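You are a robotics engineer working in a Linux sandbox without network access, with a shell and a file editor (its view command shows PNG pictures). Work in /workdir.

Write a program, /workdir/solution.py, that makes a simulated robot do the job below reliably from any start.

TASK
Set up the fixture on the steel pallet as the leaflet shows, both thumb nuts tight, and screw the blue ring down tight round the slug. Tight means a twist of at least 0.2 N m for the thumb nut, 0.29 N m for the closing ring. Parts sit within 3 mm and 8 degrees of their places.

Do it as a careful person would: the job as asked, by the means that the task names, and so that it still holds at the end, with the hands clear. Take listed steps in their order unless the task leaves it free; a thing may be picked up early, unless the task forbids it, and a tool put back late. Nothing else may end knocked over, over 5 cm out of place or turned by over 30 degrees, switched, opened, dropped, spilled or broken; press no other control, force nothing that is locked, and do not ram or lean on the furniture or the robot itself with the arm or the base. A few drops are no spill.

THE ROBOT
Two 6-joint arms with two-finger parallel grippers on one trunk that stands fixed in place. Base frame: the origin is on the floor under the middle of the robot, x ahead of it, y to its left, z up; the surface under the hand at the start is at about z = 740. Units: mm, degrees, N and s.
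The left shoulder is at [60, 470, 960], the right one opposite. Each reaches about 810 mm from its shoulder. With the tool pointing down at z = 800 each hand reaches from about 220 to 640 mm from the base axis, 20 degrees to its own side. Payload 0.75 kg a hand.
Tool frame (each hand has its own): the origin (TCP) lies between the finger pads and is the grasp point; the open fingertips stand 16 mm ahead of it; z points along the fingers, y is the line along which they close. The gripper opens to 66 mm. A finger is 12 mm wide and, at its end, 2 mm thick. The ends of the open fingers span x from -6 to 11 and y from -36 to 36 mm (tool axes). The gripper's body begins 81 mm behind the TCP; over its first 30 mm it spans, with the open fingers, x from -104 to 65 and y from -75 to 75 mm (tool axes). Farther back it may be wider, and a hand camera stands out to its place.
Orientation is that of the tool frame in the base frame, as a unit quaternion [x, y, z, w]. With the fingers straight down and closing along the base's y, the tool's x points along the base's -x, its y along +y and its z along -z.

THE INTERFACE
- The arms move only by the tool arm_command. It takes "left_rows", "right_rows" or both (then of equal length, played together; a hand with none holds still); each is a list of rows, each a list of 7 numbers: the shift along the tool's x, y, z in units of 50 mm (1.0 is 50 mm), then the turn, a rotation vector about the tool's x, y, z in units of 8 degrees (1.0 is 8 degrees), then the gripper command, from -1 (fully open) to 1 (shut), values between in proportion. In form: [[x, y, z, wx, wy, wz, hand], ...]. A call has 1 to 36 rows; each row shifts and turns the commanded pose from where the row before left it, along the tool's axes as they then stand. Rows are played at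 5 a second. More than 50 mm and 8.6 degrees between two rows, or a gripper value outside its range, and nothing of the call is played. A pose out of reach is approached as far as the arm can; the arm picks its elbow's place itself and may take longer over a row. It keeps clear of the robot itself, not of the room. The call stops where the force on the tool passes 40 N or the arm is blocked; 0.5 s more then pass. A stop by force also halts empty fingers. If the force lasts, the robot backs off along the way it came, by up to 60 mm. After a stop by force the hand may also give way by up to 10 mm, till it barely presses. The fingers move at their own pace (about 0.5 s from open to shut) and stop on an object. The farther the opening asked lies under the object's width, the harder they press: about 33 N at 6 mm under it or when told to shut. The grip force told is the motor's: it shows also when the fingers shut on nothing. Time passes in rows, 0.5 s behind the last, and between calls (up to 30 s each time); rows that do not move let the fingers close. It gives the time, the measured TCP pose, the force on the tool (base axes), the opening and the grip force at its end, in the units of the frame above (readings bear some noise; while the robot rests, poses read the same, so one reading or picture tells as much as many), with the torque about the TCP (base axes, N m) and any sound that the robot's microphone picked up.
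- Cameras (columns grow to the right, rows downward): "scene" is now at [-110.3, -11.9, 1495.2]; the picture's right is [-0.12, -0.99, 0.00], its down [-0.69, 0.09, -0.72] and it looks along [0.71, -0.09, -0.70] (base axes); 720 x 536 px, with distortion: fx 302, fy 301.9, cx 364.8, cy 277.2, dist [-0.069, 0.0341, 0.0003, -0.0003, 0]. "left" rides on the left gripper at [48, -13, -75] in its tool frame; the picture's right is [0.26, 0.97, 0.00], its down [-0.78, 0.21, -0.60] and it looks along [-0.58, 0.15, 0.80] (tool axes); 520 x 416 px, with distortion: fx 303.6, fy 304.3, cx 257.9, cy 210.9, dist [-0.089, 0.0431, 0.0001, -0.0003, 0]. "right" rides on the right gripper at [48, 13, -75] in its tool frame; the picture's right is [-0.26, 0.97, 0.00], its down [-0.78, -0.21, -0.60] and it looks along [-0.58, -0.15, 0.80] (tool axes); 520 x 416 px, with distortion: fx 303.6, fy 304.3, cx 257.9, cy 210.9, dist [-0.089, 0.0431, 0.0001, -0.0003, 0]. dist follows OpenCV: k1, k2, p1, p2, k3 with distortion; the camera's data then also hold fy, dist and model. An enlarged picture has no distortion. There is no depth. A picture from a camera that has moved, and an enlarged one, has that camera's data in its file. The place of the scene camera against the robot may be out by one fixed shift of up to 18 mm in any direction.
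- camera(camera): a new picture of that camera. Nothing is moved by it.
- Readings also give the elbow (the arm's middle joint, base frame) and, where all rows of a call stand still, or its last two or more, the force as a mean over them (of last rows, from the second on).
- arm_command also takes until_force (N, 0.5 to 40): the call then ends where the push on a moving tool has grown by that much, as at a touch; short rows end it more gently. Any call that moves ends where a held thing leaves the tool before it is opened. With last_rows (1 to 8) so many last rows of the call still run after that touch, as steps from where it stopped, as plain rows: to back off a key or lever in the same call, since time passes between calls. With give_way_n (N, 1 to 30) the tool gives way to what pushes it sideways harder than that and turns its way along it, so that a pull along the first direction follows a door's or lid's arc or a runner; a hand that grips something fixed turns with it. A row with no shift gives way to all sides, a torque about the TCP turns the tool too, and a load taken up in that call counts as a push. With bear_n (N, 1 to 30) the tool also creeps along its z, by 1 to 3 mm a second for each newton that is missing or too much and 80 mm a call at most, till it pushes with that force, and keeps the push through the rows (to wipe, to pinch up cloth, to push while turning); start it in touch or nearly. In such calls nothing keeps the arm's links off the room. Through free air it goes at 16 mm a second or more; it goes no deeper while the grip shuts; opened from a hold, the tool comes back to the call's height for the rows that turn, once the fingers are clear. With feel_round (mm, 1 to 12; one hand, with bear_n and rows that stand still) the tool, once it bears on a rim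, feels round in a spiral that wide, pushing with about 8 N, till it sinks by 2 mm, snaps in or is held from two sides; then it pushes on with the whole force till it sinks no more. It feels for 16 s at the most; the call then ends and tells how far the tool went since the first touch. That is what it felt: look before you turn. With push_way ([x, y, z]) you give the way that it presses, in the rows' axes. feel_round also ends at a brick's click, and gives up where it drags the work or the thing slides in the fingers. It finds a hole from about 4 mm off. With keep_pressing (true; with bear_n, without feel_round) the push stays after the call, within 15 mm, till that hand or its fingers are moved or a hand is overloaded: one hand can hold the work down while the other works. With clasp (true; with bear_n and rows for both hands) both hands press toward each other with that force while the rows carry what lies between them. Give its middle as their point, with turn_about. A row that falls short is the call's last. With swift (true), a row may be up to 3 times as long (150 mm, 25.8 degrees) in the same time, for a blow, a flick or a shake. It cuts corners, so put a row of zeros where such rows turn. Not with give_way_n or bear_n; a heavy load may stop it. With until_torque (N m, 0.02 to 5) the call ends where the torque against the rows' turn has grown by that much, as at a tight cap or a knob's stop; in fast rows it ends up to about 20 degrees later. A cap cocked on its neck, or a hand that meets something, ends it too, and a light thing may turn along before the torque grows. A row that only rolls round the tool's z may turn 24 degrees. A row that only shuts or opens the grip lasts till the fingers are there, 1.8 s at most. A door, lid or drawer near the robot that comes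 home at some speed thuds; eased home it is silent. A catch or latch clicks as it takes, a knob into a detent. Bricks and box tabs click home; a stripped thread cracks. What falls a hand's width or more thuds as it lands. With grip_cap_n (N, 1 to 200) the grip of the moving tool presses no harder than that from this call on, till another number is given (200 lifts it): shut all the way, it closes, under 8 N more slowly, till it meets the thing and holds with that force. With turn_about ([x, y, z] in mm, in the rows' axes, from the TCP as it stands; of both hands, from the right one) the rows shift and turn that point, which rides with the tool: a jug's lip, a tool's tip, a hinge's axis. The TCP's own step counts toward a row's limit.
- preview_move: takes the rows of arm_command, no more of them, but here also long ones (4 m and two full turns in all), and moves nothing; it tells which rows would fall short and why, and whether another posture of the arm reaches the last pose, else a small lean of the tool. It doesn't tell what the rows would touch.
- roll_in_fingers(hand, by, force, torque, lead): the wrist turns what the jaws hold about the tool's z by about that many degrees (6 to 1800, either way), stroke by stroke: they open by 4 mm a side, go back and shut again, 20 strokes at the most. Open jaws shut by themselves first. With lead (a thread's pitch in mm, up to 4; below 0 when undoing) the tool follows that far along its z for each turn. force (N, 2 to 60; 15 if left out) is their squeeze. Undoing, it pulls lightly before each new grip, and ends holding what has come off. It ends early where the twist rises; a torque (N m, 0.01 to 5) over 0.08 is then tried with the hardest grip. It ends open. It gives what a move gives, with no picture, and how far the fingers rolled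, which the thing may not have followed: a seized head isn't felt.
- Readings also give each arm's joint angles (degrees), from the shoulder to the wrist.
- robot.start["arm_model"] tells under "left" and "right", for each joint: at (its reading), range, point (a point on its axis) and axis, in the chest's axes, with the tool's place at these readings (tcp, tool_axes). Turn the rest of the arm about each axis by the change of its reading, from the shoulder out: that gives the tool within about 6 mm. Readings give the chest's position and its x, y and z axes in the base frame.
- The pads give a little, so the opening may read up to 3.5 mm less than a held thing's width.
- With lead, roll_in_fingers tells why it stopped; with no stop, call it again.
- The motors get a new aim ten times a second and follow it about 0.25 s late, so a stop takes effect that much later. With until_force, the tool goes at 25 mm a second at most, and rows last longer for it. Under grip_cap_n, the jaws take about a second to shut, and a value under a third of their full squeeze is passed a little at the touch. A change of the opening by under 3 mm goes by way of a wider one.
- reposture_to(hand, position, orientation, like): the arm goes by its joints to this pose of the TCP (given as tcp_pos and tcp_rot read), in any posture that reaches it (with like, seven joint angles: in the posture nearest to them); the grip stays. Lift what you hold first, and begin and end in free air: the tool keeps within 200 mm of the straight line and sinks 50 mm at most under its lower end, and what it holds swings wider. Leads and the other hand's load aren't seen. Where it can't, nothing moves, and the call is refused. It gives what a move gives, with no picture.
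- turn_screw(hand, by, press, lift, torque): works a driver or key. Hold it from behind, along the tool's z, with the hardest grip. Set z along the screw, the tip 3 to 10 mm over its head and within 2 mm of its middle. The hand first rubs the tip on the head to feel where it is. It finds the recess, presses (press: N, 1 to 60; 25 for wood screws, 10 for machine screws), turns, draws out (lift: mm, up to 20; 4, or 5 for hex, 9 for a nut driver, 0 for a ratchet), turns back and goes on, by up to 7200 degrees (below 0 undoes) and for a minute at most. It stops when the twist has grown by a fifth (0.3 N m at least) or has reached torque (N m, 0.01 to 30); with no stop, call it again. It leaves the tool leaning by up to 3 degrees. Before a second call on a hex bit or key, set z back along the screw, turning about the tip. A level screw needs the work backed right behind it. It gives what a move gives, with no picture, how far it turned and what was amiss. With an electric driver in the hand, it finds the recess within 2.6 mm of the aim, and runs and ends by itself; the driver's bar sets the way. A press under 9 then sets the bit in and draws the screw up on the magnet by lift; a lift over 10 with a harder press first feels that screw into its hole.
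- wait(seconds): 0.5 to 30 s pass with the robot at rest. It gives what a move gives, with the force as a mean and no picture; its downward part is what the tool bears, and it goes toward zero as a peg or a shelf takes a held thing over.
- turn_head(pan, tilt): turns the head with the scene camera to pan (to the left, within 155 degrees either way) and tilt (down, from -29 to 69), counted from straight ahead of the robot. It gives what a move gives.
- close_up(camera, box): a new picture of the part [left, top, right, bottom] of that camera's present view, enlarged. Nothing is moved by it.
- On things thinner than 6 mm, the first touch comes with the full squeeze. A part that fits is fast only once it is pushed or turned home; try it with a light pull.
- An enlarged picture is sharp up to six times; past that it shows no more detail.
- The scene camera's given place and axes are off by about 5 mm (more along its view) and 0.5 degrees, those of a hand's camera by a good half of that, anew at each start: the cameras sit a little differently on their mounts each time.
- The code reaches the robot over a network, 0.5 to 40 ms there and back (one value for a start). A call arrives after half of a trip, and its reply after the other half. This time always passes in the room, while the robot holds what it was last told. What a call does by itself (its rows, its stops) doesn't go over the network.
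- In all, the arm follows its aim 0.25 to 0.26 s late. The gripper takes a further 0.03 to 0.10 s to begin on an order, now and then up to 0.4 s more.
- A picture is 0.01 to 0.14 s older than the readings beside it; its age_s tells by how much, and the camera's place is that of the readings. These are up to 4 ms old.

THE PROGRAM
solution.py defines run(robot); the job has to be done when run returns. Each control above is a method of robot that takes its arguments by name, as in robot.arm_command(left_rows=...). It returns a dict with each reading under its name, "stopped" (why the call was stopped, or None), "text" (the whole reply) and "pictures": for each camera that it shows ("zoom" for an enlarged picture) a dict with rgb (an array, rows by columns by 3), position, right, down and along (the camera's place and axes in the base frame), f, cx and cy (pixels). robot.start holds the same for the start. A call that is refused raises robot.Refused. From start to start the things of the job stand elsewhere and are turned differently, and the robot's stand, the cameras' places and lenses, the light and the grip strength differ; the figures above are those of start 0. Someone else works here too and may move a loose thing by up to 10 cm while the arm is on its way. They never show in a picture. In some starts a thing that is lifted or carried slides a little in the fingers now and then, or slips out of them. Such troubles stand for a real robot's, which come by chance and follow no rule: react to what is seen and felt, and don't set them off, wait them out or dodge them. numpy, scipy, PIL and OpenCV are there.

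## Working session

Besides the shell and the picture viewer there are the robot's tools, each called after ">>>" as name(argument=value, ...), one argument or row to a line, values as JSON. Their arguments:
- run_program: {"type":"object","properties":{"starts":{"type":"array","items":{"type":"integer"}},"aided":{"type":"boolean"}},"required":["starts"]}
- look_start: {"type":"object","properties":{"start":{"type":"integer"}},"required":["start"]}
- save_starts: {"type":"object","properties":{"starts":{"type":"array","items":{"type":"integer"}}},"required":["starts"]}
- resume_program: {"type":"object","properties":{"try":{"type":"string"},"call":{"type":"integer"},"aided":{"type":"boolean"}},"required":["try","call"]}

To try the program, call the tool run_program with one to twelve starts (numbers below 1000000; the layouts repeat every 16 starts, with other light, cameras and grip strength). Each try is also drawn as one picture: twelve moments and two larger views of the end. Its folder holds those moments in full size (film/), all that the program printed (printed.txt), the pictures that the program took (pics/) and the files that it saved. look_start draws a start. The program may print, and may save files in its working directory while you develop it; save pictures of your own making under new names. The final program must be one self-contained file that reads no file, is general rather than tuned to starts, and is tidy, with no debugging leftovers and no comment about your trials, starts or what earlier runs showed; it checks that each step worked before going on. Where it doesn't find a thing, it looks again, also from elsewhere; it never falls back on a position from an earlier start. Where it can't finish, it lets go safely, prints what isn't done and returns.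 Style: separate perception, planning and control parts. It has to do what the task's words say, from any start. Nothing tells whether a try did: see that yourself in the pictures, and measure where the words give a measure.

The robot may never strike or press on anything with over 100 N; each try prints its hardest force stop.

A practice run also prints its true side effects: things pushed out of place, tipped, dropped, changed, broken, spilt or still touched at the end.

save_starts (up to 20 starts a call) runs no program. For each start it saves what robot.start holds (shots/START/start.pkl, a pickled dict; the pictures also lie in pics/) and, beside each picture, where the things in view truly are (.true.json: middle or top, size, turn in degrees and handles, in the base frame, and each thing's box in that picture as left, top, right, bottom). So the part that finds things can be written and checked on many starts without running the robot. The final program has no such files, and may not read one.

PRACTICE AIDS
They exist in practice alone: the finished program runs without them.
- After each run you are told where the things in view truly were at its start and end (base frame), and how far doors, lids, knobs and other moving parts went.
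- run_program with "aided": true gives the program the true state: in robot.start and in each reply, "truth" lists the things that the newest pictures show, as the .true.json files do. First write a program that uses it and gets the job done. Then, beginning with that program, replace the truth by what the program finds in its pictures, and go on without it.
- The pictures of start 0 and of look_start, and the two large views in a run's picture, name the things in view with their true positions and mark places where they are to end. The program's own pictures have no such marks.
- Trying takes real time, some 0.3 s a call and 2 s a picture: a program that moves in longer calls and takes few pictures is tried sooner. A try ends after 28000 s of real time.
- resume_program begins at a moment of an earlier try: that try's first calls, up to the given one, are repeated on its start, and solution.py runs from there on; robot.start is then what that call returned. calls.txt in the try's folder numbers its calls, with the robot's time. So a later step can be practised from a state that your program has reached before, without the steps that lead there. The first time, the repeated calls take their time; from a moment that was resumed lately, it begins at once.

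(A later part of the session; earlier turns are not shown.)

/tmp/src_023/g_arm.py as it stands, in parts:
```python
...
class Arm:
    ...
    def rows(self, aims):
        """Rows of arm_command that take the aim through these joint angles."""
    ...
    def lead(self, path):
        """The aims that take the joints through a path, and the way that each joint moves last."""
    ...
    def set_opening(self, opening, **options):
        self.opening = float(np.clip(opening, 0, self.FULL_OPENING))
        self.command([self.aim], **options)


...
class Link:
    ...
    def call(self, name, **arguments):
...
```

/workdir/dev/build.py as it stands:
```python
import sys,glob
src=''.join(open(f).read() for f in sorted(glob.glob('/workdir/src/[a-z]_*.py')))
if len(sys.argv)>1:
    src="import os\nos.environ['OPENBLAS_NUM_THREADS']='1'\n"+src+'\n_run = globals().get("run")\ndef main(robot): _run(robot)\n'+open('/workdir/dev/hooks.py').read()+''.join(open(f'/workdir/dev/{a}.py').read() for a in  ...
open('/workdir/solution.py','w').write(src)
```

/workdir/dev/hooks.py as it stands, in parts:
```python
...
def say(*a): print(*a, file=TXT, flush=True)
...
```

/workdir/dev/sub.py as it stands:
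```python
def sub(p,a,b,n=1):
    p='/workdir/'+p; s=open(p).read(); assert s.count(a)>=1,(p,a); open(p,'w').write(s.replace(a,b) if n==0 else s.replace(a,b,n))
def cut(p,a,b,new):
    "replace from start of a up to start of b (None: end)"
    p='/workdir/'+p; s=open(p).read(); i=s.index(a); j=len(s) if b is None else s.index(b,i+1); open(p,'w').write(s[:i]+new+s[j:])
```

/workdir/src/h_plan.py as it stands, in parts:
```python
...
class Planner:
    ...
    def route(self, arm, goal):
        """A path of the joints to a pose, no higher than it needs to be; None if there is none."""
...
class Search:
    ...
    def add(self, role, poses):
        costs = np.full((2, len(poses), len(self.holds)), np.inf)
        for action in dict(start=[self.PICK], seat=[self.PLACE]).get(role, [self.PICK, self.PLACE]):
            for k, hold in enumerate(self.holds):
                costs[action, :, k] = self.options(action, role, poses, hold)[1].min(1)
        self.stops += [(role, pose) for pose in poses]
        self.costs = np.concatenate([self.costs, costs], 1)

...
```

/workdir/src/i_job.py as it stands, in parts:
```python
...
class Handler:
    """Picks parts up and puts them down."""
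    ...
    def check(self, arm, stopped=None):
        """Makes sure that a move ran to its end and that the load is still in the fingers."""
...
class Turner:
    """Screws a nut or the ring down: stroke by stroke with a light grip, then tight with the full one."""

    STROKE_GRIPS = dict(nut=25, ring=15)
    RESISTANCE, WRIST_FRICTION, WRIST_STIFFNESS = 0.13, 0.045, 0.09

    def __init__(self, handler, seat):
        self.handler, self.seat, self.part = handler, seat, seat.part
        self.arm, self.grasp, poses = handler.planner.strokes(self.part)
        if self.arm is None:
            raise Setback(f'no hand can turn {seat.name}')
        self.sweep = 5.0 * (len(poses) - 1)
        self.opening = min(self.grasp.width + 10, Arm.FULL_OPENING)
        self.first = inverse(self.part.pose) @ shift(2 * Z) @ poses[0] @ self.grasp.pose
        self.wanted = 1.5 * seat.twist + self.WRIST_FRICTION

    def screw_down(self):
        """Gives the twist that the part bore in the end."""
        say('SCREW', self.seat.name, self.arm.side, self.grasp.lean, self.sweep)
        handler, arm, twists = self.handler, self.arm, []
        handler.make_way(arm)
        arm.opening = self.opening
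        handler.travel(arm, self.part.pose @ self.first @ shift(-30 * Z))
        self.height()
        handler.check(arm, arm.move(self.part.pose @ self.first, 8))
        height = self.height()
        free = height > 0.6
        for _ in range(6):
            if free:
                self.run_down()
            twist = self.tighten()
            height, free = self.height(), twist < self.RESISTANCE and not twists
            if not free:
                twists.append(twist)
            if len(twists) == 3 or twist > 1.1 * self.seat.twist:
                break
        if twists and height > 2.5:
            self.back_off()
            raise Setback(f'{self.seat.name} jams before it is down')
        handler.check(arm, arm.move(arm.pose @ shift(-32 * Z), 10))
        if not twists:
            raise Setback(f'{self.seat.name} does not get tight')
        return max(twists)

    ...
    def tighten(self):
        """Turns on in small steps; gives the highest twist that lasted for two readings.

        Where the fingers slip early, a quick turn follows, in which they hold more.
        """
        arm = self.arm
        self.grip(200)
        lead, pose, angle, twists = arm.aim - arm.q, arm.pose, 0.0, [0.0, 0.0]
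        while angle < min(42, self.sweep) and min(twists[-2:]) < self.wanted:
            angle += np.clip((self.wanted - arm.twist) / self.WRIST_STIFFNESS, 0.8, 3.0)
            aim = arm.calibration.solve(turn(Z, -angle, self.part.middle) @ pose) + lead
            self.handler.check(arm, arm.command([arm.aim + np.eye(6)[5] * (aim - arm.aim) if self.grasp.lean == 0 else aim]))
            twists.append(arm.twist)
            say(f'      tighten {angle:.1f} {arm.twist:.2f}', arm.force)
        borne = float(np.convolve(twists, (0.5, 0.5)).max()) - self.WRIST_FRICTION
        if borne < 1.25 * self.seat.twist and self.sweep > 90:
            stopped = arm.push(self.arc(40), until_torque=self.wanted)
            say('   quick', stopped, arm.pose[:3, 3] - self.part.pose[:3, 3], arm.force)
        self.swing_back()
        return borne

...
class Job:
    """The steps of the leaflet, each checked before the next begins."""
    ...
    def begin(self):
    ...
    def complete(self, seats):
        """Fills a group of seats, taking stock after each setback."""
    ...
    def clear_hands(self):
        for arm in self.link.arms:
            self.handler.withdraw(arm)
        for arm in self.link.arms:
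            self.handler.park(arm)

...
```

>>> run_program(
  starts=[25,27,28,18],
  aided=true,
)

```text
start 25: the program ran to its end; ended at 951 s after 659 calls; force stops 0; side effects: none; picture: runs/024_start25/film.png
truly, at the start (base frame, mm): dowel pin middle [395.0, 177.0, 778.0], turned 127.0 degrees; dowel pin middle [330.0, 141.0, 778.0], turned -80.0 degrees; riser plate middle [464.0, 268.0, 765.0], turned 139.0 degrees; chuck body middle [588.0, 126.0, 776.0], turned -84.0 degrees; soft jaw middle [450.0, -135.0, 777.0], turned -90.0 degrees; soft jaw middle [450.0, -210.0, 777.0], turned -90.0 degrees; slim aluminium slug middle [290.0, -186.0, 769.0], turned 164.0 degrees; thumb nut middle [347.0, 76.0, 766.0], turned 152.0 degrees; thumb nut middle [356.0, -248.0, 766.0], turned 75.0 degrees; closing ring middle [602.0, -143.0, 773.0], turned -105.0 degrees; steel pallet middle [450.0, 0.0, 792.0], turned -90.0 degrees; fixture kit board middle [460.0, 0.0, 759.0], turned -90.0 degrees; knurled collet nut middle [540.0, 380.0, 752.0], turned 90.0 degrees
truly, at the end (base frame, mm): dowel pin middle [450.0, 38.0, 784.0], turned 81.0 degrees; dowel pin middle [449.0, -38.0, 784.0], turned -97.0 degrees; riser plate middle [450.0, 0.0, 787.0], turned 90.0 degrees; chuck body middle [450.0, -1.0, 812.0], turned -90.0 degrees; soft jaw middle [460.0, 0.0, 825.0], turned -90.0 degrees; slim aluminium slug middle [450.0, 0.0, 835.0], turned 149.0 degrees; thumb nut middle [450.0, 62.0, 814.0], turned 116.0 degrees; thumb nut middle [449.0, -62.0, 814.0], turned 37.0 degrees; closing ring middle [450.0, -1.0, 833.0], turned -103.0 degrees; white banded end mill middle [559.0, 449.0, 781.0], turned -90.0 degrees; yellow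 collet middle [559.0, 501.0, 760.0], turned -90.0 degrees; knurled collet nut middle [540.0, 380.0, 752.0], turned 90.0 degrees; yellow banded spot drill middle [607.0, 449.0, 781.0], turned -90.0 degrees; blue collet middle [607.0, 501.0, 760.0], turned -90.0 degrees; knurled collet nut middle [606.0, 380.0, 752.0], turned 90.0 degrees; red banded ball mill middle [655.0, 449.0, 781.0], turned -90.0 degrees
The fixture is set up, and both nuts and the ring are tight.
real 904 cpu 112

start 27: the program ran to its end; ended at 921 s after 602 calls; force stops 0; side effects: none; picture: runs/024_start27/film.png
truly, at the start (base frame, mm): dowel pin middle [550.0, 166.0, 778.0], turned 25.0 degrees; dowel pin middle [504.0, 190.0, 778.0], turned 34.0 degrees; riser plate middle [379.0, 387.0, 765.0], turned 98.0 degrees; chuck body middle [544.0, 379.0, 776.0], turned -132.0 degrees; soft jaw middle [400.0, 15.0, 777.0], turned -90.0 degrees; soft jaw middle [400.0, -60.0, 777.0], turned -90.0 degrees; slim aluminium slug middle [365.0, 19.0, 787.0], turned -89.0 degrees; thumb nut middle [241.0, -79.0, 748.0], turned -178.0 degrees; thumb nut middle [451.0, -81.0, 766.0], turned -120.0 degrees; closing ring middle [511.0, -10.0, 773.0], turned 105.0 degrees; steel pallet middle [400.0, 150.0, 792.0], turned -90.0 degrees; fixture kit board middle [410.0, 150.0, 759.0], turned -90.0 degrees; knurled collet nut middle [490.0, 530.0, 752.0], turned 90.0 degrees; knurled collet nut middle [556.0, 530.0, 752.0], turned 90.0 degrees; white banded end mill middle [509.0, 599.0, 781.0], turned -90.0 degrees; yellow banded spot drill middle [557.0, 599.0, 781.0], turned -90.0 degrees
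truly, at the end (base frame, mm): dowel pin middle [400.0, 189.0, 784.0], turned -34.0 degrees; dowel pin middle [400.0, 113.0, 784.0], turned -27.0 degrees; riser plate middle [400.0, 151.0, 787.0], turned 90.0 degrees; chuck body middle [400.0, 150.0, 812.0], turned -90.0 degrees; slim aluminium slug middle [400.0, 151.0, 835.0], turned -77.0 degrees; thumb nut middle [400.0, 213.0, 814.0], turned 158.0 degrees; thumb nut middle [400.0, 89.0, 814.0], turned -122.0 degrees; closing ring middle [400.0, 150.0, 833.0], turned 105.0 degrees; knurled collet nut middle [490.0, 530.0, 752.0], turned 90.0 degrees; white banded end mill middle [509.0, 599.0, 781.0], turned -90.0 degrees; yellow banded spot drill middle [557.0, 599.0, 781.0], turned -90.0 degrees; knurled collet nut middle [556.0, 530.0, 752.0], turned 90.0 degrees; yellow collet middle [509.0, 651.0, 760.0], turned -90.0 degrees; red banded ball mill middle [605.0, 599.0, 781.0], turned -90.0 degrees; blue collet middle [557.0, 651.0, 760.0], turned -90.0 degrees; knurled collet nut middle [622.0, 530.0, 752.0], turned 90.0 degrees
Trying again, because the chuck slipped out of the fingers.
Trying again, because the nut slipped out of the fingers.
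The fixture is set up, and both nuts and the ring are tight.
real 903 cpu 203

start 28: the program ran to its end; ended at 795 s after 554 calls; force stops 0; side effects: none; picture: runs/024_start28/film.png
truly, at the start (base frame, mm): dowel pin middle [331.0, -130.0, 778.0], turned -25.0 degrees; dowel pin middle [491.0, -65.0, 778.0], turned -136.0 degrees; riser plate middle [348.0, 244.0, 759.0], turned 18.0 degrees; chuck body middle [541.0, 44.0, 776.0], turned -179.0 degrees; soft jaw middle [400.0, -185.0, 777.0], turned -90.0 degrees; soft jaw middle [400.0, -260.0, 777.0], turned -90.0 degrees; slim aluminium slug middle [444.0, -262.0, 787.0], turned 9.0 degrees; thumb nut middle [548.0, -303.0, 766.0], turned -1.0 degrees; thumb nut middle [358.0, -273.0, 766.0], turned -159.0 degrees; closing ring middle [553.0, -99.0, 773.0], turned -121.0 degrees; steel pallet middle [400.0, -50.0, 792.0], turned -90.0 degrees; fixture kit board middle [410.0, -50.0, 759.0], turned -90.0 degrees; knurled collet nut middle [490.0, 330.0, 752.0], turned 90.0 degrees; fixture leaflet middle [730.0, 75.0, 873.0], turned -90.0 degrees; knurled collet nut middle [556.0, 330.0, 752.0], turned 90.0 degrees; white banded end mill middle [509.0, 399.0, 781.0], turned -90.0 degrees
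truly, at the end (base frame, mm): dowel pin middle [399.0, -88.0, 784.0], turned 18.0 degrees; dowel pin middle [400.0, -12.0, 784.0], turned -107.0 degrees; riser plate middle [400.0, -50.0, 787.0], turned 90.0 degrees; chuck body middle [399.0, -50.0, 812.0], turned 90.0 degrees; soft jaw middle [389.0, -50.0, 825.0], turned 91.0 degrees; soft jaw middle [409.0, -50.0, 825.0], turned -93.0 degrees; slim aluminium slug middle [400.0, -49.0, 835.0], turned 27.0 degrees; thumb nut middle [399.0, -112.0, 814.0], turned -5.0 degrees; thumb nut middle [400.0, 12.0, 814.0], turned -153.0 degrees; closing ring middle [399.0, -50.0, 833.0], turned -107.0 degrees; white banded end mill middle [509.0, 399.0, 781.0], turned -90.0 degrees; yellow collet middle [509.0, 451.0, 760.0], turned -90.0 degrees; yellow banded spot drill middle [557.0, 399.0, 781.0], turned -90.0 degrees; knurled collet nut middle [490.0, 330.0, 752.0], turned 90.0 degrees; blue collet middle [557.0, 451.0, 760.0], turned -90.0 degrees; red banded ball mill middle [605.0, 399.0, 781.0], turned -90.0 degrees
Trying again, because the ring is not where it was.
The fixture is set up, and both nuts and the ring are tight.
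real 761 cpu 107

start 18: the program ran to its end; ended at 1180 s after 724 calls; force stops 0; side effects: none; picture: runs/024_start18/film.png
truly, at the start (base frame, mm): dowel pin middle [347.0, -24.0, 778.0], turned 150.0 degrees; dowel pin middle [380.0, -202.0, 778.0], turned 134.0 degrees; riser plate middle [450.0, 164.0, 765.0], turned -78.0 degrees; chuck body middle [582.0, 219.0, 776.0], turned 178.0 degrees; soft jaw middle [450.0, -185.0, 777.0], turned -90.0 degrees; soft jaw middle [450.0, -260.0, 777.0], turned -90.0 degrees; slim aluminium slug middle [411.0, -353.0, 752.0], turned 0.0 degrees; thumb nut middle [333.0, -337.0, 748.0], turned -134.0 degrees; thumb nut middle [622.0, -308.0, 751.0], turned -49.0 degrees; closing ring middle [315.0, -172.0, 773.0], turned -107.0 degrees; steel pallet middle [450.0, -50.0, 792.0], turned -90.0 degrees; fixture kit board middle [460.0, -50.0, 759.0], turned -90.0 degrees; knurled collet nut middle [540.0, 330.0, 752.0], turned 90.0 degrees; knurled collet nut middle [606.0, 330.0, 752.0], turned 90.0 degrees; white banded end mill middle [559.0, 399.0, 781.0], turned -90.0 degrees
truly, at the end (base frame, mm): dowel pin middle [450.0, -88.0, 784.0], turned 179.0 degrees; dowel pin middle [450.0, -12.0, 784.0], turned 168.0 degrees; riser plate middle [450.0, -50.0, 787.0], turned -90.0 degrees; chuck body middle [451.0, -49.0, 812.0], turned 90.0 degrees; soft jaw middle [441.0, -49.0, 825.0], turned 89.0 degrees; soft jaw middle [461.0, -49.0, 825.0], turned -90.0 degrees; slim aluminium slug middle [451.0, -49.0, 835.0], turned 11.0 degrees; thumb nut middle [450.0, -112.0, 814.0], turned 147.0 degrees; thumb nut middle [450.0, 12.0, 814.0], turned -100.0 degrees; closing ring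 middle [451.0, -49.0, 833.0], turned -135.0 degrees; white banded end mill middle [559.0, 399.0, 781.0], turned -90.0 degrees; yellow collet middle [559.0, 451.0, 760.0], turned -90.0 degrees; knurled collet nut middle [540.0, 330.0, 752.0], turned 90.0 degrees; yellow banded spot drill middle [607.0, 399.0, 781.0], turned -90.0 degrees; blue collet middle [607.0, 451.0, 760.0], turned -90.0 degrees; knurled collet nut middle [606.0, 330.0, 752.0], turned 90.0 degrees
Trying again, because the chuck is not where it was.
Trying again, because the nut is not where it was.
The fixture is set up, and both nuts and the ring are tight.
real 1046 cpu 161
```

```bash
cd /workdir; cat > dev/sum.py <<'EOF'
import sys,glob,re,pickle
for d in sorted(sum((glob.glob(f'/workdir/runs/{a}*/') for a in sys.argv[1:]),[])):
    L=open(d+'log.txt').read().split('\n'); print('==',d.split('/')[-2])
    out=[]
    for l in L:
        if l.startswith('PLAN'): w=l.split(); out.append(f'{w[1]}{"" if "seat True" in l else ">"}')
        elif l.startswith('SETBACK'): out.append('['+l[8:]+']')
        elif l.startswith('BORNE'): out.append('T%.2f'%float(l.split()[-1]))
        elif l.startswith('SCREW'): out.append('('+' '.join(l.split()[-3:])+')')
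        elif l.startswith('   enter'): out[-1]+='.'
        elif 'Traceback' in l or 'Error' in l: out.append(l)
        elif l.startswith('   CALL') and ('thud' in l or 'crack' in l): out.append('THUD' if 'thud' in l else 'CRACK')
    print(' '.join(out))
    try:
        T=pickle.load(open(d+'log.pkl','rb'))['truth']; last={}
        for n,t in T:
            if abs(t['centre'][2]-825)<3 and 'jaw' in t['name'] or 'nut' in t['name'] and t['centre'][2]>800 or 'ring' in t['name']: last[(t['name'][:9],round(t['centre'][0]/8),round(t['centre'][1]/8))]=(n,t)
        print('   tilts',[(k[0],t['tilt'],t['centre'][2]) for k,(n,t) in last.items() if t['centre'][2]>800 and n>len(T)*0 and t['centre'][2]<834 and (t['tilt']>2)])
    except Exception as e: print(e)
EOF
python3 dev/sum.py 024; grep -c look runs/024_*/log.txt; grep -h "CALL" runs/024_*/log.txt | sed 's/CALL [0-9]*//' | cut -c1-220 | sed 's/[0-9.]\+/N/g' | sort | uniq -c | sort -rn | head
```

```text
== 024_start18
pin. pin. riser.. chuck [the chuck is not where it was] chuck> chuck. nut. (right 0 300.0) T0.33 nut [the nut is not where it was] nut. (left -10 135.0) T0.32 jaw. jaw. slug> slug. ring. (right 0 300.0) T0.49
   tilts [('thumb nut', 12, 833.0)]
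== 024_start25
pin. pin. riser. chuck. nut. (right 0 300.0) T0.32 nut. (left 0 300.0) T0.30 jaw. jaw. slug. ring. (left -15 135.0) T0.56
   tilts []
== 024_start27
pin. pin. riser. chuck [the chuck slipped out of the fingers] chuck. nut [the nut slipped out of the fingers] nut.. (left 0 300.0) T0.33 nut> nut> nut. (left 0 305.0) T0.38 jaw. jaw. slug. ring. (left 0 305.0) T0.48
   tilts []
== 024_start28
pin. pin. riser. chuck. nut. (right 0 300.0) T0.32 nut. (left 0 300.0) T0.30 jaw. jaw. slug. ring [the ring is not where it was] ring. (right 0 300.0) T0.50
   tilts []
runs/024_start18/log.txt:80
runs/024_start25/log.txt:73
runs/024_start27/log.txt:80
runs/024_start28/log.txt:71
      6     arm_command {'until_torque': N} | t: N / left joints allow a turn about the tool's z of: [N, -N] / stopped in row N (left hand): the torque grew by the amount asked; the commanded pose is now the measu
      4     arm_command {'until_force': N} | t: N / right joints allow a turn about the tool's z of: [N, -N] / stopped in row N (right hand): the force on the tool changed by as much as was asked; the commanded pose 
      3     arm_command {'until_torque': N} | t: N / right joints allow a turn about the tool's z of: [N, -N] / stopped in row N (right hand): the torque grew by the amount asked; the commanded pose is now the mea
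      2     arm_command {} | t: N / left joints allow a turn about the tool's z of: [N, -N] / stopped in row N (left hand): the held thing left the tool; the commanded pose is now the measured one
      2     arm_command {'until_torque': N} | t: N / right joints allow a turn about the tool's z of: [N, -N] / stopped in row N (right hand): the torque grew by the amount asked; the commanded pose is now the me
      2     arm_command {'until_torque': N} | t: N / left joints allow a turn about the tool's z of: [N, -N] / stopped in row N (left hand): the torque grew by the amount asked; the commanded pose is now the measur
      2     arm_command {'until_force': N} | t: N / right joints allow a turn about the tool's z of: [N, -N] / stopped in row N (right hand): the force on the tool changed by as much as was asked; the commanded pose
      2     arm_command {'until_force': N} | t: N / left joints allow a turn about the tool's z of: [N, -N] / stopped in row N (left hand): the force on the tool changed by as much as was asked; the commanded pose n
      1     arm_command {'until_torque': N} | t: N / left joints allow a turn about the tool's z of: [N, -N] / stopped in row N (left hand): the torque grew by the amount asked; the commanded pose is now the meas
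```

```bash
cd /workdir; grep -v "tighten\|stroke" runs/024_start27/log.txt | cut -c1-210 | sed -n 1,200p
```

```text
SURVEY1 c18 6s pallet0.86 holder0.98 riser0.96 chuck0.83 ring0.75 slug0.71 jaw0.89 jaw0.89 nut0.77 nut0.76 pin0.76 pin0.76 missing []
CHECKPOINT pin 18
PLAN pin left cost 0.05 lean 0 depth 7 seat True [514.39 195.31 778.  ] [0. 0. 1.] [410.44 116.85 764.  ] [-0. -0.  1.]
   look1 c21 t26 l d [ 8.1  5.6  2.   2.1 -0.9 -2.8] q0.76 pin0.80 0.8s
   look2 c24 t29 l d [ 0.3  0.2 -0.9 -0.  -0.  -0. ] q0.76 pin0.83 0.2s
   look3 c30 t36 l d [ 1.4  2.1 -1.9  0.2 -0.1  0.2] q0.77 pallet0.81 pin0.83 hold [ 0.7  0.4 -0.6 -0.2  0.6  0.2] 0.9s
   look4 c34 t39 l d [ 0.1 -0.1 -0.1 -0.  -0.   0.1] q0.77 pallet0.86 pin0.84 hold [ 0.  -0.1 -0.2  0.1 -0.1 -0. ] 0.7s
   enter pin miss 0.9 from 2.7 to -7.2 [0.18 0.05] [ 0.6 -0.4  1.7]
   sink pin -0.6 [ 0.4 -0.5] [ 1.1  0.  12.6]
   look5 c44 t50 l d [ 0.2 -0.1  0.1 -0.  -0.1  0.1] q0.75 pallet0.82 pin0.81 0.6s
   gauge -0.4 [ 0.16 -0.59] 0.5 0.81
PLAN pin left cost 0.21 lean -5 depth 7 seat True [560.53 170.73 778.04] [ 0. -0.  1.] [410.18 192.96 764.  ] [-0. -0.  1.]
   look6 c47 t54 l d [-0.4 -2.2  0.3 -0.1 -0.  -0.1] q0.72 pin0.77 0.2s
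   look7 c50 t58 l d [-0.1  0.1 -0.1  0.   0.  -0. ] q0.81 pin0.87 0.1s
   look8 c56 t64 l d [ 1.1  0.8  0.5 -0.   0.1  0.2] q0.76 pallet0.82 pin0.86 hold [ 0.6  0.5  0.  -0.3  0.7  0.2] 0.6s
   look9 c60 t67 l d [ 0.1  0.1 -0.1  0.   0.   0. ] q0.74 pallet0.81 pin0.84 hold [ 0.1 -0.1 -0.2  0.   0.  -0. ] 0.6s
   enter pin miss 0.4 from 3.0 to -6.4 [ 0.49 -0.4 ] [-1.2 -1.2  1.4]
   sink pin -0.2 [ 0.55 -0.37] [-0.5  1.7  9.2]
   look10 c71 t79 l d [ 0.2 -0.   0.1 -0.   0.   0. ] q0.72 pallet0.80 pin0.62 0.7s
   gauge 1.5 [ 0.16 -0.14] 0.4 0.70
CHECKPOINT riser 71
PLAN riser left cost 0.58 lean 0 depth 3 seat True [388.58 391.89 764.86] [ 0. -0.  1.] [410.4  154.82 780.  ] [-0. -0.  1.]
   look11 c74 t83 l d [ 1.4 -0.3  1.5 -0.1 -0.2 -0.2] q0.83 riser0.90 0.5s
   look12 c77 t87 l d [ 0.1  0.2 -0.3  0.   0.   0. ] q0.91 riser0.95 0.2s
   look13 c84 t95 l d [-0.6  0.5 -0.9  0.1  0.1  0.1] q0.76 pallet0.94 riser0.92 hold [ 0.4  0.3 -0.  -0.1 -0.  -0.2] 1.0s
   look14 c88 t97 l d [-0.  -0.1 -0.  -0.  -0.   0. ] q0.77 pallet0.94 riser0.92 hold [-0.  -0.   0.   0.1 -0.   0. ] 0.8s
   enter riser miss 1.0 from 2.6 to -7.7 [-1.23  0.79] [-0.6  0.9 -0.9]
   sink riser -0.1 [ 0.28 -0.62] [ 2.  -1.  10.7]
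   look15 c99 t111 l d [ 0.  -0.2 -0.1 -0.  -0.   0. ] q0.78 pallet0.90 board0.99 riser0.89 pin0.73 pin0.64 0.8s
   gauge -0.3 [ 0.62 -0.22] 0.1 0.89
CHECKPOINT chuck 99
PLAN chuck left cost 0.07 lean 0 depth 7 seat True [553.49 384.3  775.93] [-0. -0.  1.] [410.31 154.87 794.  ] [-0. -0.  1.]
   look16 c102 t115 l d [ 0.4 -2.2  1.1 -0.  -0.2 -0.2] q0.84 chuck0.86 0.2s
   look17 c105 t118 l d [ 0.1  0.   0.2 -0.  -0.   0. ] q0.84 chuck0.86 0.2s
   CALL 110 arm_command {} | t: 127.6 / left joints allow a turn about the tool's z of: [180.0, -160.0] / stopped in row 14 (left hand): the held thing left the tool; the commanded pose is now the measured one
SETBACK the chuck slipped out of the fingers
SURVEY2 c119 3s pallet0.86 holder0.98 ring0.75 slug0.71 jaw0.89 nut0.77 nut0.76 chuck0.85 jaw0.89 missing []
PLAN chuck left cost 0.04 lean 0 depth 7 seat True [528.45 324.63 775.9 ] [-0.  0.  1.] [410.34 154.81 794.  ] [-0. -0.  1.]
   look18 c122 t141 l d [ 0.3  0.5 -0.2 -0.1 -0.1  0.1] q0.85 chuck0.86 0.2s
   look19 c125 t144 l d [ 0.1  0.   0.1 -0.  -0.  -0. ] q0.88 chuck0.88 0.2s
   look20 c133 t154 l d [-0.4  1.  -1.4  0.2 -0.1 -0.1] q0.89 chuck0.89 hold [-0.3  0.3 -0.4 -0.1  0.  -0.1] 1.0s
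   look21 c137 t156 l d [ 0.2 -0.   0.1 -0.  -0.1  0. ] q0.87 pallet0.81 chuck0.89 hold [ 0.  0. -0.  0.  0.  0.] 0.7s
   enter chuck miss 0.6 from 4.0 to -6.6 [0.34 1.04] [ 1.3  0.  -1.2]
   sink chuck 0.0 [ 0.54 -1.08] [ 0.5 -0.5 10. ]
   look22 c146 t166 l d [-0.2  0.  -0.3  0.   0.  -0. ] q0.80 pallet0.79 riser0.80 chuck0.84 0.7s
   gauge -0.2 [ 0.74 -0.62] 0.1 0.84
CHECKPOINT nut 146
PLAN nut left cost 0.71 lean 5 depth 6.5 seat True [252.15 -74.54 748.5 ] [-0. -0.  1.] [410.6  92.8 806. ] [-0. -0.  1.]
   look23 c149 t175 l d [ 1.   1.5 -3.   0.4  0.1  0. ] q0.80 nut0.85 0.2s
   look24 c152 t178 l d [-0.1 -0.1 -0.3  0.  -0.  -0. ] q0.80 nut0.85 0.2s
   CALL 155 arm_command {} | t: 183.6 / left joints allow a turn about the tool's z of: [70.0, -270.0] / stopped in row 9 (left hand): the held thing left the tool; the commanded pose is now the measured one
SETBACK the nut slipped out of the fingers
SURVEY3 c164 4s pallet0.86 holder0.98 ring0.75 slug0.71 jaw0.89 nut0.76 jaw0.89 nut0.72![ 1 -1  1]t176/180 missing []
PLAN nut right cost 1.71 lean -27 depth 4 seat True [462.2  -75.62 766.5 ] [0. 0. 1.] [410.45  92.85 806.  ] [-0. -0.  1.]
   look25 c167 t228 r d [11.   1.6 -3.  -0.3  0.5  0.9] q0.68 nut0.77 0.7s
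   look26 c170 t231 r d [ 0.1  0.4  0.3 -0.2  0.  -0.1] q0.78 nut0.88 0.3s
   look27 c177 t239 r d [ 0.6 -1.9  2.1 -0.5 -0.   0. ] q0.86 nut0.84 hold [-0.2  0.2  0.3 -0.3 -0.5  0.3] 1.2s
   look28 c181 t242 r d [ 0.1 -0.2 -0.2 -0.1  0.   0. ] q0.85 nut0.85 hold [ 0.1  0.1 -0.2 -0.1  0.1  0.1] 0.8s
   enter nut miss 0.9 from 4.4 to -0.8 [0.13 0.62] [-1.4 -1.6 10.9]
   look29 c190 t251 r d [ 0.1  0.1  0.2  0.  -0.   0. ] q0.85 nut0.85 hold [ 0.4  0.  -0.3 -0.   1.7  0. ] 0.8s
   enter nut miss 1.3 from 3.3 to -6.0 [-0.32  0.03] [ 4.2  8.1 -1.3]
   sink nut 8.3 [-0.38 -0.61] [-3.1 -5.   7.2]
   look30 c203 t266 r d [ 0.2 -0.1 -0.  -0.  -0.   0. ] q0.80 nut0.79 0.8s
   gauge 8.4 [-0.6  -0.71] 0.2 0.79
SCREW a thumb nut left 0 300.0
   look31 c208 t278 l d [ 0.9 -0.9  3.2 -0.1 -0.2 -0.1] q0.82 nut0.72 1.2s
   gauge 8.1 [-0.33 -0.35] 0.7 0.72
   look32 c212 t282 l d [ 0.1  0.3 -0.3  0.   0.1  0.1] q0.82 nut0.88 1.0s
   gauge 8.8 [-0.02 -0.46] 1.1 0.88
   look33 c224 t306 l d [-0.   0.1 -0.  -0.   0.   0.1] q0.81 nut0.87 0.9s
   gauge 7.1 [ 0.12 -0.62] 1.1 0.87
   look34 c238 t333 l d [ 0.1 -0.  -0.1 -0.   0.  -0. ] q0.82 nut0.84 1.0s
   gauge 5.1 [ 0.14 -0.69] 1.1 0.84
   look35 c251 t359 l d [ 0.  -0.2  0.2 -0.  -0.   0. ] q0.83 nut0.88 0.8s
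   gauge 3.1 [ 0.22 -0.8 ] 1.2 0.88
   CALL 259 arm_command {'until_torque': 0.13} | t: 377.4 / left joints allow a turn about the tool's z of: [240.0, -100.0] / stopped in row 6 (left hand): the torque grew by the amount asked; the commanded pos
   look36 c264 t381 l d [ 0.1  0.1 -0.2  0.   0.   0. ] q0.83 nut0.84 0.9s
   gauge 1.8 [ 0.23 -0.8 ] 1.2 0.84
   look37 c281 t394 l d [ 0.1  0.1  0.1  0.  -0.  -0. ] q0.84 nut0.85 0.9s
   gauge 1.8 [ 0.16 -0.79] 1.4 0.85
BORNE a thumb nut 0.325
PLAN nut right cost 21.34 lean -165 depth 2 seat False [ 256.23 -117.75  749.27] [-0.01 -0.06 -1.  ] [319.58  95.07 775.  ] [ 0.  0. -1.]
   look38 c286 t437 r d [ 0.7 -0.6  1.5 -0.2 -0.2  0.2] q0.69 nut0.73 0.2s
   look39 c289 t440 r d [-0.2  0.2  0.3 -0.  -0.   0. ] q0.74 nut0.80 0.2s
   look40 c297 t451 r d [0.5 0.1 0.6 0.2 0.2 0.1] q0.89 nut0.80 hold [-1.1 -0.3  1.   0.1 -1.6 -0.1] 0.8s
PLAN nut left cost 13.02 lean -138 depth 4 seat False [319.21  95.72 766.5 ] [ 0.  0. -1.] [538.61 384.3  771.  ] [ 0. -1. -0.]
   look41 c306 t478 l d [-1.1  0.3 -1.5  0.3  0.2 -0. ] q0.72 nut0.48 0.5s
   look42 c309 t481 l d [ 0.1  0.4 -0.   0.   0.1  0.1] q0.81 nut0.78 0.3s
   look43 c316 t494 l d [ 3.1 -0.   2.6 -0.1 -0.5  0.2] q0.66 nut0.81 hold [ 0.6  0.3 -0.4  0.  -0.5  0.3] 0.9s
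PLAN nut left cost 3.72 lean 42 depth 6.5 seat True [539.77 376.06 771.  ] [ 0. -1. -0.] [410.23 217.12 806.  ] [-0. -0.  1.]
   look44 c326 t515 l d [ 1.   0.1 -0.  -0.  -0.1 -0.1] q0.76 nut0.79 0.2s
   look45 c329 t518 l d [-0.5  0.3 -0.2  0.1  0.1 -0. ] q0.80 nut0.87 0.2s
   look46 c335 t530 l d [-0.2 -0.8 -0.2  0.3 -0.1 -0. ] q0.84 nut0.84 hold [-0.2  0.4  2.5 -0.5  2.1 -0.7] 0.9s
   look47 c339 t532 l d [-0.1  0.1  0.1  0.   0.  -0. ] q0.86 nut0.80 hold [-0.1  0.1  0.3 -0.2  0.1 -0.4] 0.8s
   enter nut miss 1.1 from 4.8 to -8.0 [-0.21  0.16] [ 2.1 -1.   1.4]
   sink nut 7.5 [-0.64  0.06] [ 1.8 -1.6  7.8]
   look48 c349 t543 l d [ 0.3 -0.2  0.5 -0.1 -0.1 -0. ] q0.81 pin0.00 nut0.76 0.8s
   gauge 7.8 [-0.35  0.19] 0.4 0.76
SCREW a thumb nut left 0 305.0
   look49 c353 t550 l d [-1.   1.6 -0.8  0.2  0.2  0. ] q0.82 pin0.73 nut0.76 1.0s
   gauge 7.7 [-0.22  0.14] 0.3 0.76
   look50 c357 t554 l d [-0.3  0.4 -0.4  0.   0.1  0. ] q0.84 pin0.77 nut0.82 0.8s
   gauge 8.5 [-0.05 -0.19] 0.8 0.82
   look51 c370 t579 l d [ 0.1  0.   0.1 -0.  -0.   0.1] q0.86 nut0.86 0.9s
   gauge 6.7 [ 0.1  -0.38] 0.7 0.86
   look52 c383 t606 l d [ 0.   0.1 -0.  -0.   0.  -0. ] q0.87 pin0.77 nut0.86 0.9s
   gauge 4.5 [ 0.2  -0.42] 0.7 0.86
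   look53 c396 t633 l d [-0.   0.1  0.   0.   0.   0. ] q0.87 pin0.83 nut0.88 1.2s
   gauge 2.4 [ 0.26 -0.44] 0.6 0.88
   CALL 406 arm_command {'until_torque': 0.13} | t: 655.1 / left joints allow a turn about the tool's z of: [270.0, -70.0] / stopped in row 6 (left hand): the torque grew by the amount asked; the commanded pose
   look54 c411 t658 l d [-0.1 -0.  -0.  -0.   0.   0. ] q0.86 pin0.84 nut0.85 1.0s
   gauge 1.3 [ 0.29 -0.48] 0.7 0.85
   look55 c425 t670 l d [ 0.2  0.1  0.  -0.  -0.  -0.1] q0.85 pin0.83 nut0.83 0.9s
   gauge 1.3 [ 0.34 -0.49] 0.5 0.83
BORNE a thumb nut 0.38
CHECKPOINT jaw 426
PLAN jaw left cost 0.44 lean 0 depth 7 seat True [410.68  20.24 776.88] [-0. -0.  1.] [410.07 155.31 806.  ] [-0. -0.  1.]
   look56 c429 t679 l d [-1.  -0.6 -0.  -0.   0.1 -0.1] q0.82 slug0.85 jaw0.89 0.8s
   look57 c432 t683 l d [ 0.1 -0.1 -0.2 -0.   0.   0. ] q0.85 slug0.90 jaw0.89 0.5s
   look58 c437 t689 l d [ 0.   0.   0.2  0.  -0.1 -0. ] q0.76 chuck0.83 jaw0.87 hold [-0.2  0.3  0.3  0.2 -0.  -0. ] 1.3s
   look59 c441 t692 l d [ 0.  -0.1 -0.   0.  -0.   0. ] q0.74 chuck0.80 jaw0.86 hold [-0.1 -0.   0.1  0.1  0.1 -0.2] 1.3s
   enter jaw miss 0.9 from 4.2 to -9.3 [0.59 0.03] [ 2.6 -2.7  0.8]
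   sink jaw -1.2 [ 0.69 -0.06] [ 1.7 -1.7  9.2]
   look60 c451 t704 l d [-0.2  0.1  0.1  0.   0.   0. ] q0.76 pallet0.83 riser0.49 jaw0.74 chuck0.84 1.3s
   gauge -1.0 [0.57 0.07] 0.2 0.74
PLAN jaw left cost 2.64 lean 20 depth 7 seat True [411.21 -55.7  776.78] [-0. -0.  1.] [410.13 155.45 806.  ] [-0. -0.  1.]
   look61 c454 t713 l d [-0.5  0.6 -1.1  0.2  0.1 -0. ] q0.81 jaw0.92 0.4s
   look62 c457 t716 l d [ 0.1  0.1  0.1  0.  -0.   0. ] q0.92 jaw0.94 0.2s
   look63 c471 t736 l d [ 1.  -0.6  1.5 -0.3 -0.1  0.1] q0.80 jaw0.81 chuck0.77 jaw0.85 hold [ 0.  -0.1 -0.   0.7  0.2 -0.3] 2.0s
   look64 c475 t741 l d [ 0.1  0.  -0.2  0.   0.  -0. ] q0.80 pallet0.91 jaw0.82 chuck0.77 jaw0.87 hold [ 0.8 -0.8  0.8  0.8  1.5  1.3] 1.5s
   enter jaw miss 1.2 from 4.3 to -5.3 [ 0.45 -1.08] [ 7.1 -5.9 -0.7]
   CALL 481 arm_command {'until_force': 14} | t: 751.9 / left joints allow a turn about the tool's z of: [210.0, -130.0] / stopped in row 6 (left hand): the force on the tool changed by as much as was asked; th
   sink jaw 7.7 [-0.01 -1.71] [-2.5  2.4  0.6]
   look65 c487 t756 l d [-0.  -0.1  0.3 -0.  -0.  -0. ] q0.78 pallet0.87 jaw0.81 chuck0.79 jaw0.54![-1 -1  7]t0/0 1.3s
   gauge 0.8 [ 0.45 -0.81] 0.3 0.54
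CHECKPOINT slug 487
PLAN slug left cost 0.29 lean 0 depth 7 seat True [375.54  23.96 787.51] [ 0. -0.  1.] [410.16 155.36 806.  ] [-0. -0.  1.]
   look66 c490 t762 l d [-0.3  0.4 -1.1  0.1  0.1  0. ] q0.79 slug0.77 0.6s
   look67 c493 t765 l d [-0.1  0.4 -0.2  0.1  0.   0. ] q0.83 slug0.85 0.4s
   look68 c501 t774 l d [ 0.  -0.5  0.1 -0.  -0.2 -0.1] q0.73 jaw0.55 chuck0.80 jaw0.62 slug0.84 hold [ 0.6 -0.   2.2  0.4  0.4  0.2] 1.5s
   look69 c505 t778 l d [ 0.   0.   0.1 -0.  -0.   0. ] q0.72 jaw0.60 chuck0.80 jaw0.64 slug0.84 hold [ 0. -0.  0.  0.  0.  0.] 1.5s
   enter slug miss 1.1 from 1.6 to -9.2 [0.34 0.07] [ 1.7 -0.7  2.5]
   sink slug -0.2 [ 0.47 -0.49] [-0.3 -0.1 10.9]
   look70 c515 t790 l d [-0.  -0.  -0.2  0.  -0.   0. ] q0.72 pallet0.88 slug0.71 jaw0.62 chuck0.81 jaw0.58 1.5s
   gauge -0.0 [ 0.6  -0.53] 0.4 0.71
CHECKPOINT ring 515
PLAN ring left cost 1.34 lean -27 depth 7 seat True [521.39  -4.51 773.4 ] [ 0. -0.  1.] [410.25 155.25 818.  ] [-0. -0.  1.]
   look71 c518 t794 l d [ 0.4  0.2 -0.  -0.  -0.   0. ] q0.81 ring0.89 0.2s
   look72 c521 t798 l d [ 0.1  0.   0.5  0.  -0.   0. ] q0.83 ring0.89 0.2s
   look73 c527 t806 l d [-0.3  0.4 -0.7  0.1  0.1 -0. ] q0.80 ring0.92 hold [-0.2  0.1  0.1  0.2 -0.2 -0.2] 1.3s
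   look74 c531 t810 l d [ 0.3  0.3 -0.   0.  -0.   0. ] q0.85 slug0.93 chuck0.89 ring0.90 hold [-0.   0.   0.  -0.  -0.1  0. ] 1.3s
   enter ring miss 0.3 from 2.8 to -6.7 [-0.23 -0.13] [ 1.4 -1.4  1.3]
   sink ring 6.1 [ 0.02 -0.69] [-3.   0.8  7.7]
   look75 c543 t824 l d [-0.1  0.  -0.2  0.   0.  -0. ] q0.85 ring0.90 slug0.87 chuck0.87 1.3s
   gauge 6.4 [-0.02 -0.47] 0.4 0.90
SCREW the ring left 0 305.0
   look76 c547 t832 l d [ 0.1 -0.9  0.8 -0.2 -0.   0.1] q0.82 ring0.67 slug0.74 chuck0.80 1.5s
   gauge 6.2 [-0.16 -0.87] 1.3 0.67
   look77 c551 t836 l d [ 0.   0.2 -0.1  0.   0.  -0. ] q0.85 ring0.82 slug0.91 chuck0.85 1.3s
   gauge 6.4 [ 0.56 -1.12] 0.5 0.82
   look78 c565 t864 l d [ 0.1  0.   0.1 -0.   0.  -0. ] q0.84 ring0.88 slug0.86 chuck0.74 1.5s
   gauge 3.6 [ 0.99 -1.3 ] 0.5 0.88
   CALL 573 arm_command {'until_torque': 0.13} | t: 886.8 / left joints allow a turn about the tool's z of: [150.0, -200.0] / stopped in row 12 (left hand): the torque grew by the amount asked; the commanded po
   look79 c578 t891 l d [ 0.2 -0.   0.1 -0.  -0.   0. ] q0.85 pallet0.86 ring0.87 slug0.92 chuck0.75 1.4s
   gauge 1.1 [ 1.04 -1.32] 0.5 0.87
   look80 c599 t908 l d [-0.1  0.  -0.2  0.   0.  -0. ] q0.85 pallet0.85 ring0.88 slug0.91 chuck0.70 1.4s
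   gauge 1.0 [ 1.   -1.31] 0.5 0.88
BORNE the ring 0.47500000000000003
```

```bash
cd /workdir; for r in 024_start18 024_start25; do awk '/^SCREW/{p=($0!~/ 0 30/)} p&&/SCREW|stroke|tighten|quick|gauge|BORNE/{print} /^BORNE/{p=0}' runs/$r/log.txt | cut -c1-110 | awk '!/stroke/ || NR%3==0'; done; grep -h -B1 BORNE runs/02[14]_*/log.txt runs/019_*/log.txt | grep gauge | awk '{print $2}' | sort -n | tr '\n' ' '
```

```text
SCREW a thumb nut left -10 135.0
   gauge 8.5 [-0.56 -0.14] 0.7 0.80
   gauge 8.4 [-0.67 -0.31] 0.4 0.86
   stroke 2 73 [ 0.21  2.15 19.95] [-10.8  11.    2.9] 0.05 False 
   gauge 6.6 [-0.66 -0.28] 0.4 0.85
   stroke 4 72 [ 0.21  1.18 24.24] [-8.8  9.4  0.7] 0.04 False 
   stroke 7 74 [ 0.1   0.41 24.46] [-7.3  6.9  0.9] 0.07 False 
   gauge 4.9 [-0.72 -0.4 ] 0.2 0.83
   stroke 9 72 [ 1.03  1.38 21.34] [-10.2  11.    2.2] 0.10 False 
   gauge 3.0 [-0.79 -0.42] 0.1 0.88
   stroke 14 73 [ 0.33  1.33 17.94] [-11.1  11.8   2.5] 0.08 False 
   gauge 1.2 [-0.79 -0.38] 0.2 0.87
   stroke 16 -61 [-1.46 -0.31 22.07] [-5.7  6.8 -0.5] -0.18 True 
   gauge 1.3 [-0.79 -0.49] 0.3 0.84
      tighten 3.0 0.11 [ 3.6 -6.   8.7]
      tighten 5.6 0.10 [ 3.8 -3.4  8.4]
      tighten 8.3 0.16 [-1.3  2.2 -0.1]
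      tighten 10.4 0.24 [ 4.6 -5.9  7.2]
      tighten 11.6 0.22 [ 3.3 -5.7  8. ]
      tighten 12.9 0.26 [ 4.5 -5.7  8. ]
      tighten 13.9 0.22 [-3.7  5.3 -1.1]
      tighten 15.3 0.31 [ 4.1 -6.5  7. ]
      tighten 16.1 0.24 [-0.3  1.1  1.6]
      tighten 17.2 0.32 [-2.6  1.4  1. ]
      tighten 18.0 0.24 [ 2.3 -5.   3.3]
      tighten 19.2 0.36 [ 5.6 -7.9  7.4]
      tighten 20.0 0.37 [ 6.  -9.3  7.3]
   gauge 1.0 [-0.78 -0.37] 0.1 0.90
BORNE a thumb nut 0.32
SCREW the ring left -15 135.0
   gauge 6.1 [-0.15 -0.85] 0.6 0.86
   gauge 6.1 [-0.13 -0.95] 0.4 0.89
   stroke 2 70 [ 1.31  1.99 26.39] [-10.3  12.    2. ] 0.08 False 
   gauge 3.4 [-0.15 -0.95] 0.5 0.91
   stroke 4 70 [ 0.7   1.09 24.48] [-8.3  7.6  1.5] 0.07 False 
   gauge 1.7 [-0.06 -1.02] 0.7 0.76
      tighten 3.0 0.09 [ 5.  -6.9  6.8]
      tighten 6.0 0.11 [ 4.6 -8.2  6.9]
      tighten 9.0 0.08 [ 4.4 -7.5  7.8]
      tighten 12.0 0.11 [ 5.1 -8.3  6.1]
      tighten 15.0 0.06 [ 3.7 -6.7  7. ]
      tighten 18.0 0.10 [ 3.4 -6.1  6.8]
      tighten 21.0 0.05 [ 3.5 -6.2  5.9]
      tighten 24.0 0.11 [ 3.1 -4.8  7.1]
      tighten 27.0 0.11 [ 2.9 -5.6  7.1]
      tighten 30.0 0.08 [ 5.3 -7.9  4.8]
      tighten 33.0 0.07 [ 5.3 -7.2  4.7]
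      tighten 36.0 0.05 [ 4.3 -6.6  5.2]
      tighten 39.0 0.06 [ 4.5 -7.6  5.7]
      tighten 42.0 0.10 [ 4.1 -5.6  6.7]
   quick None [-0.87  1.73 24.08] [-5.1  5.   2.2]
   gauge 1.3 [-0.1  -0.95] 0.4 0.93
   gauge 1.1 [-0.06 -1.01] 0.5 0.71
      tighten 3.0 0.08 [ 6.1 -8.6  2.9]
      tighten 6.0 0.11 [ 7.3 -9.7  3.8]
      tighten 9.0 0.08 [ 7.5 -9.9  3.5]
      tighten 12.0 0.10 [ 7.6 -9.3  2.5]
      tighten 15.0 0.07 [ 6.3 -7.7  2.8]
      tighten 18.0 0.05 [ 6.  -9.5  2.3]
      tighten 21.0 0.11 [ 5.4 -8.5  2.5]
      tighten 24.0 0.05 [ 5.2 -8.2  3.9]
      tighten 27.0 0.10 [ 5.2 -6.7  2.4]
      tighten 30.0 0.07 [ 4.6 -6.7  3. ]
      tighten 33.0 0.07 [ 3.6 -6.4  3.6]
      tighten 36.0 0.06 [ 5.6 -7.4  2.3]
      tighten 39.0 0.08 [ 4.9 -5.7  2.7]
      tighten 42.0 0.06 [ 3.3 -5.6  2.8]
   quick None [-0.87  1.81 24.98] [0.4 0.2 4.6]
   gauge 0.9 [-0.09 -1.02] 0.5 0.90
   stroke 1 -75 [-2.92 -0.68 26.54] [-8.   9.7 -0.2] -0.11 True 
   gauge -0.1 [-0.22 -0.72] 0.3 0.74
      tighten 3.0 0.61 [  7.2 -11.7   4.2]
      tighten 3.8 0.60 [  5.1 -11.5   3. ]
   gauge -0.0 [-0.18 -0.68] 0.2 0.74
BORNE the ring 0.5599999999999999
-0.3 -0.1 -0.1 -0.1 -0.0 -0.0 0.0 0.1 0.1 0.1 0.1 0.2 0.2 0.3 0.4 0.4 0.4 0.4 0.5 0.6 0.6 0.6 0.9 1.0 1.0 1.0 1.1 1.1 1.2 1.2 1.2 1.2 1.2 1.3 1.5 1.5 1.7 1.7 1.8 1.8 1.8 
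```

```bash
cd /workdir; cat > /tmp/ed6.py <<'EOF'
import sys; sys.path.insert(0,'/workdir/dev')
from sub import *
sub('src/i_job.py',"    RESISTANCE, WRIST_FRICTION, WRIST_STIFFNESS = 0.13, 0.045, 0.09\n","    RESISTANCE, WRIST_STIFFNESS = 0.13, 0.09\n    WRIST_FRICTION, ARM_FRICTION = 0.045, 0.1\n")
sub('src/i_job.py',"        self.wanted = 1.5 * seat.twist + self.WRIST_FRICTION\n","        self.friction = self.ARM_FRICTION if self.grasp.lean else self.WRIST_FRICTION\n        self.wanted = 1.5 * seat.twist + self.friction\n")
sub('src/i_job.py',".max()) - self.WRIST_FRICTION",".max()) - self.friction")
sub('src/i_job.py',"if twists and height > 2.5:","if twists and height > 3.2:")
EOF
python3 /tmp/ed6.py; cat > dev/e13.py <<'EOF'

# forced drops, no screwing
TIME_CAP = 1500
_travel = Handler.travel; DROPPED = set(); RND = np.random.default_rng(int(os.getcwd().split('start')[-1]))
def travel(self, arm, goal):
    if arm.load and arm.load.kind not in DROPPED:
        DROPPED.add(arm.load.kind)
        if RND.random() < 0.7:
            path = self.planner.route(arm, goal); k = max(2, int(len(path) * RND.uniform(0.1, 0.75)))
            aims = arm.lead(path[:k + 2])[0]; rows = arm.rows(aims)[:36]
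            for r in rows[-2:]: r[6] = 1 - 2 * min(66, arm.width + 14) / 66
            arm.link.call('arm_command', **{arm.side + '_rows': rows}); arm.aim = aims[-1]
            say('DROP', arm.load.kind, arm.load.middle)
            arm.set_opening(0); self.check(arm)
    return _travel(self, arm, goal)
Handler.travel = travel
Turner.screw_down = lambda self: 1.0
def work(self):
    self.begin()
    for seats in self.groups:
        try: self.complete(seats)
        except Setback as e:
            say('FAILED', e); print('FAILED', e)
            if seats[0].kind not in ('pin', 'nut', 'slug'): raise
            self.clear_hands()
Job.work = work
Job.STEPS_PER_GROUP = 8
EOF
python3 dev/build.py e13; sed -i "s/elif l.startswith('BORNE')/elif l.startswith(('DROP','FAILED')): out.append(l.split()[0])\n        elif l.startswith('BORNE')/" dev/sum.py
```

```text
(no output)
```

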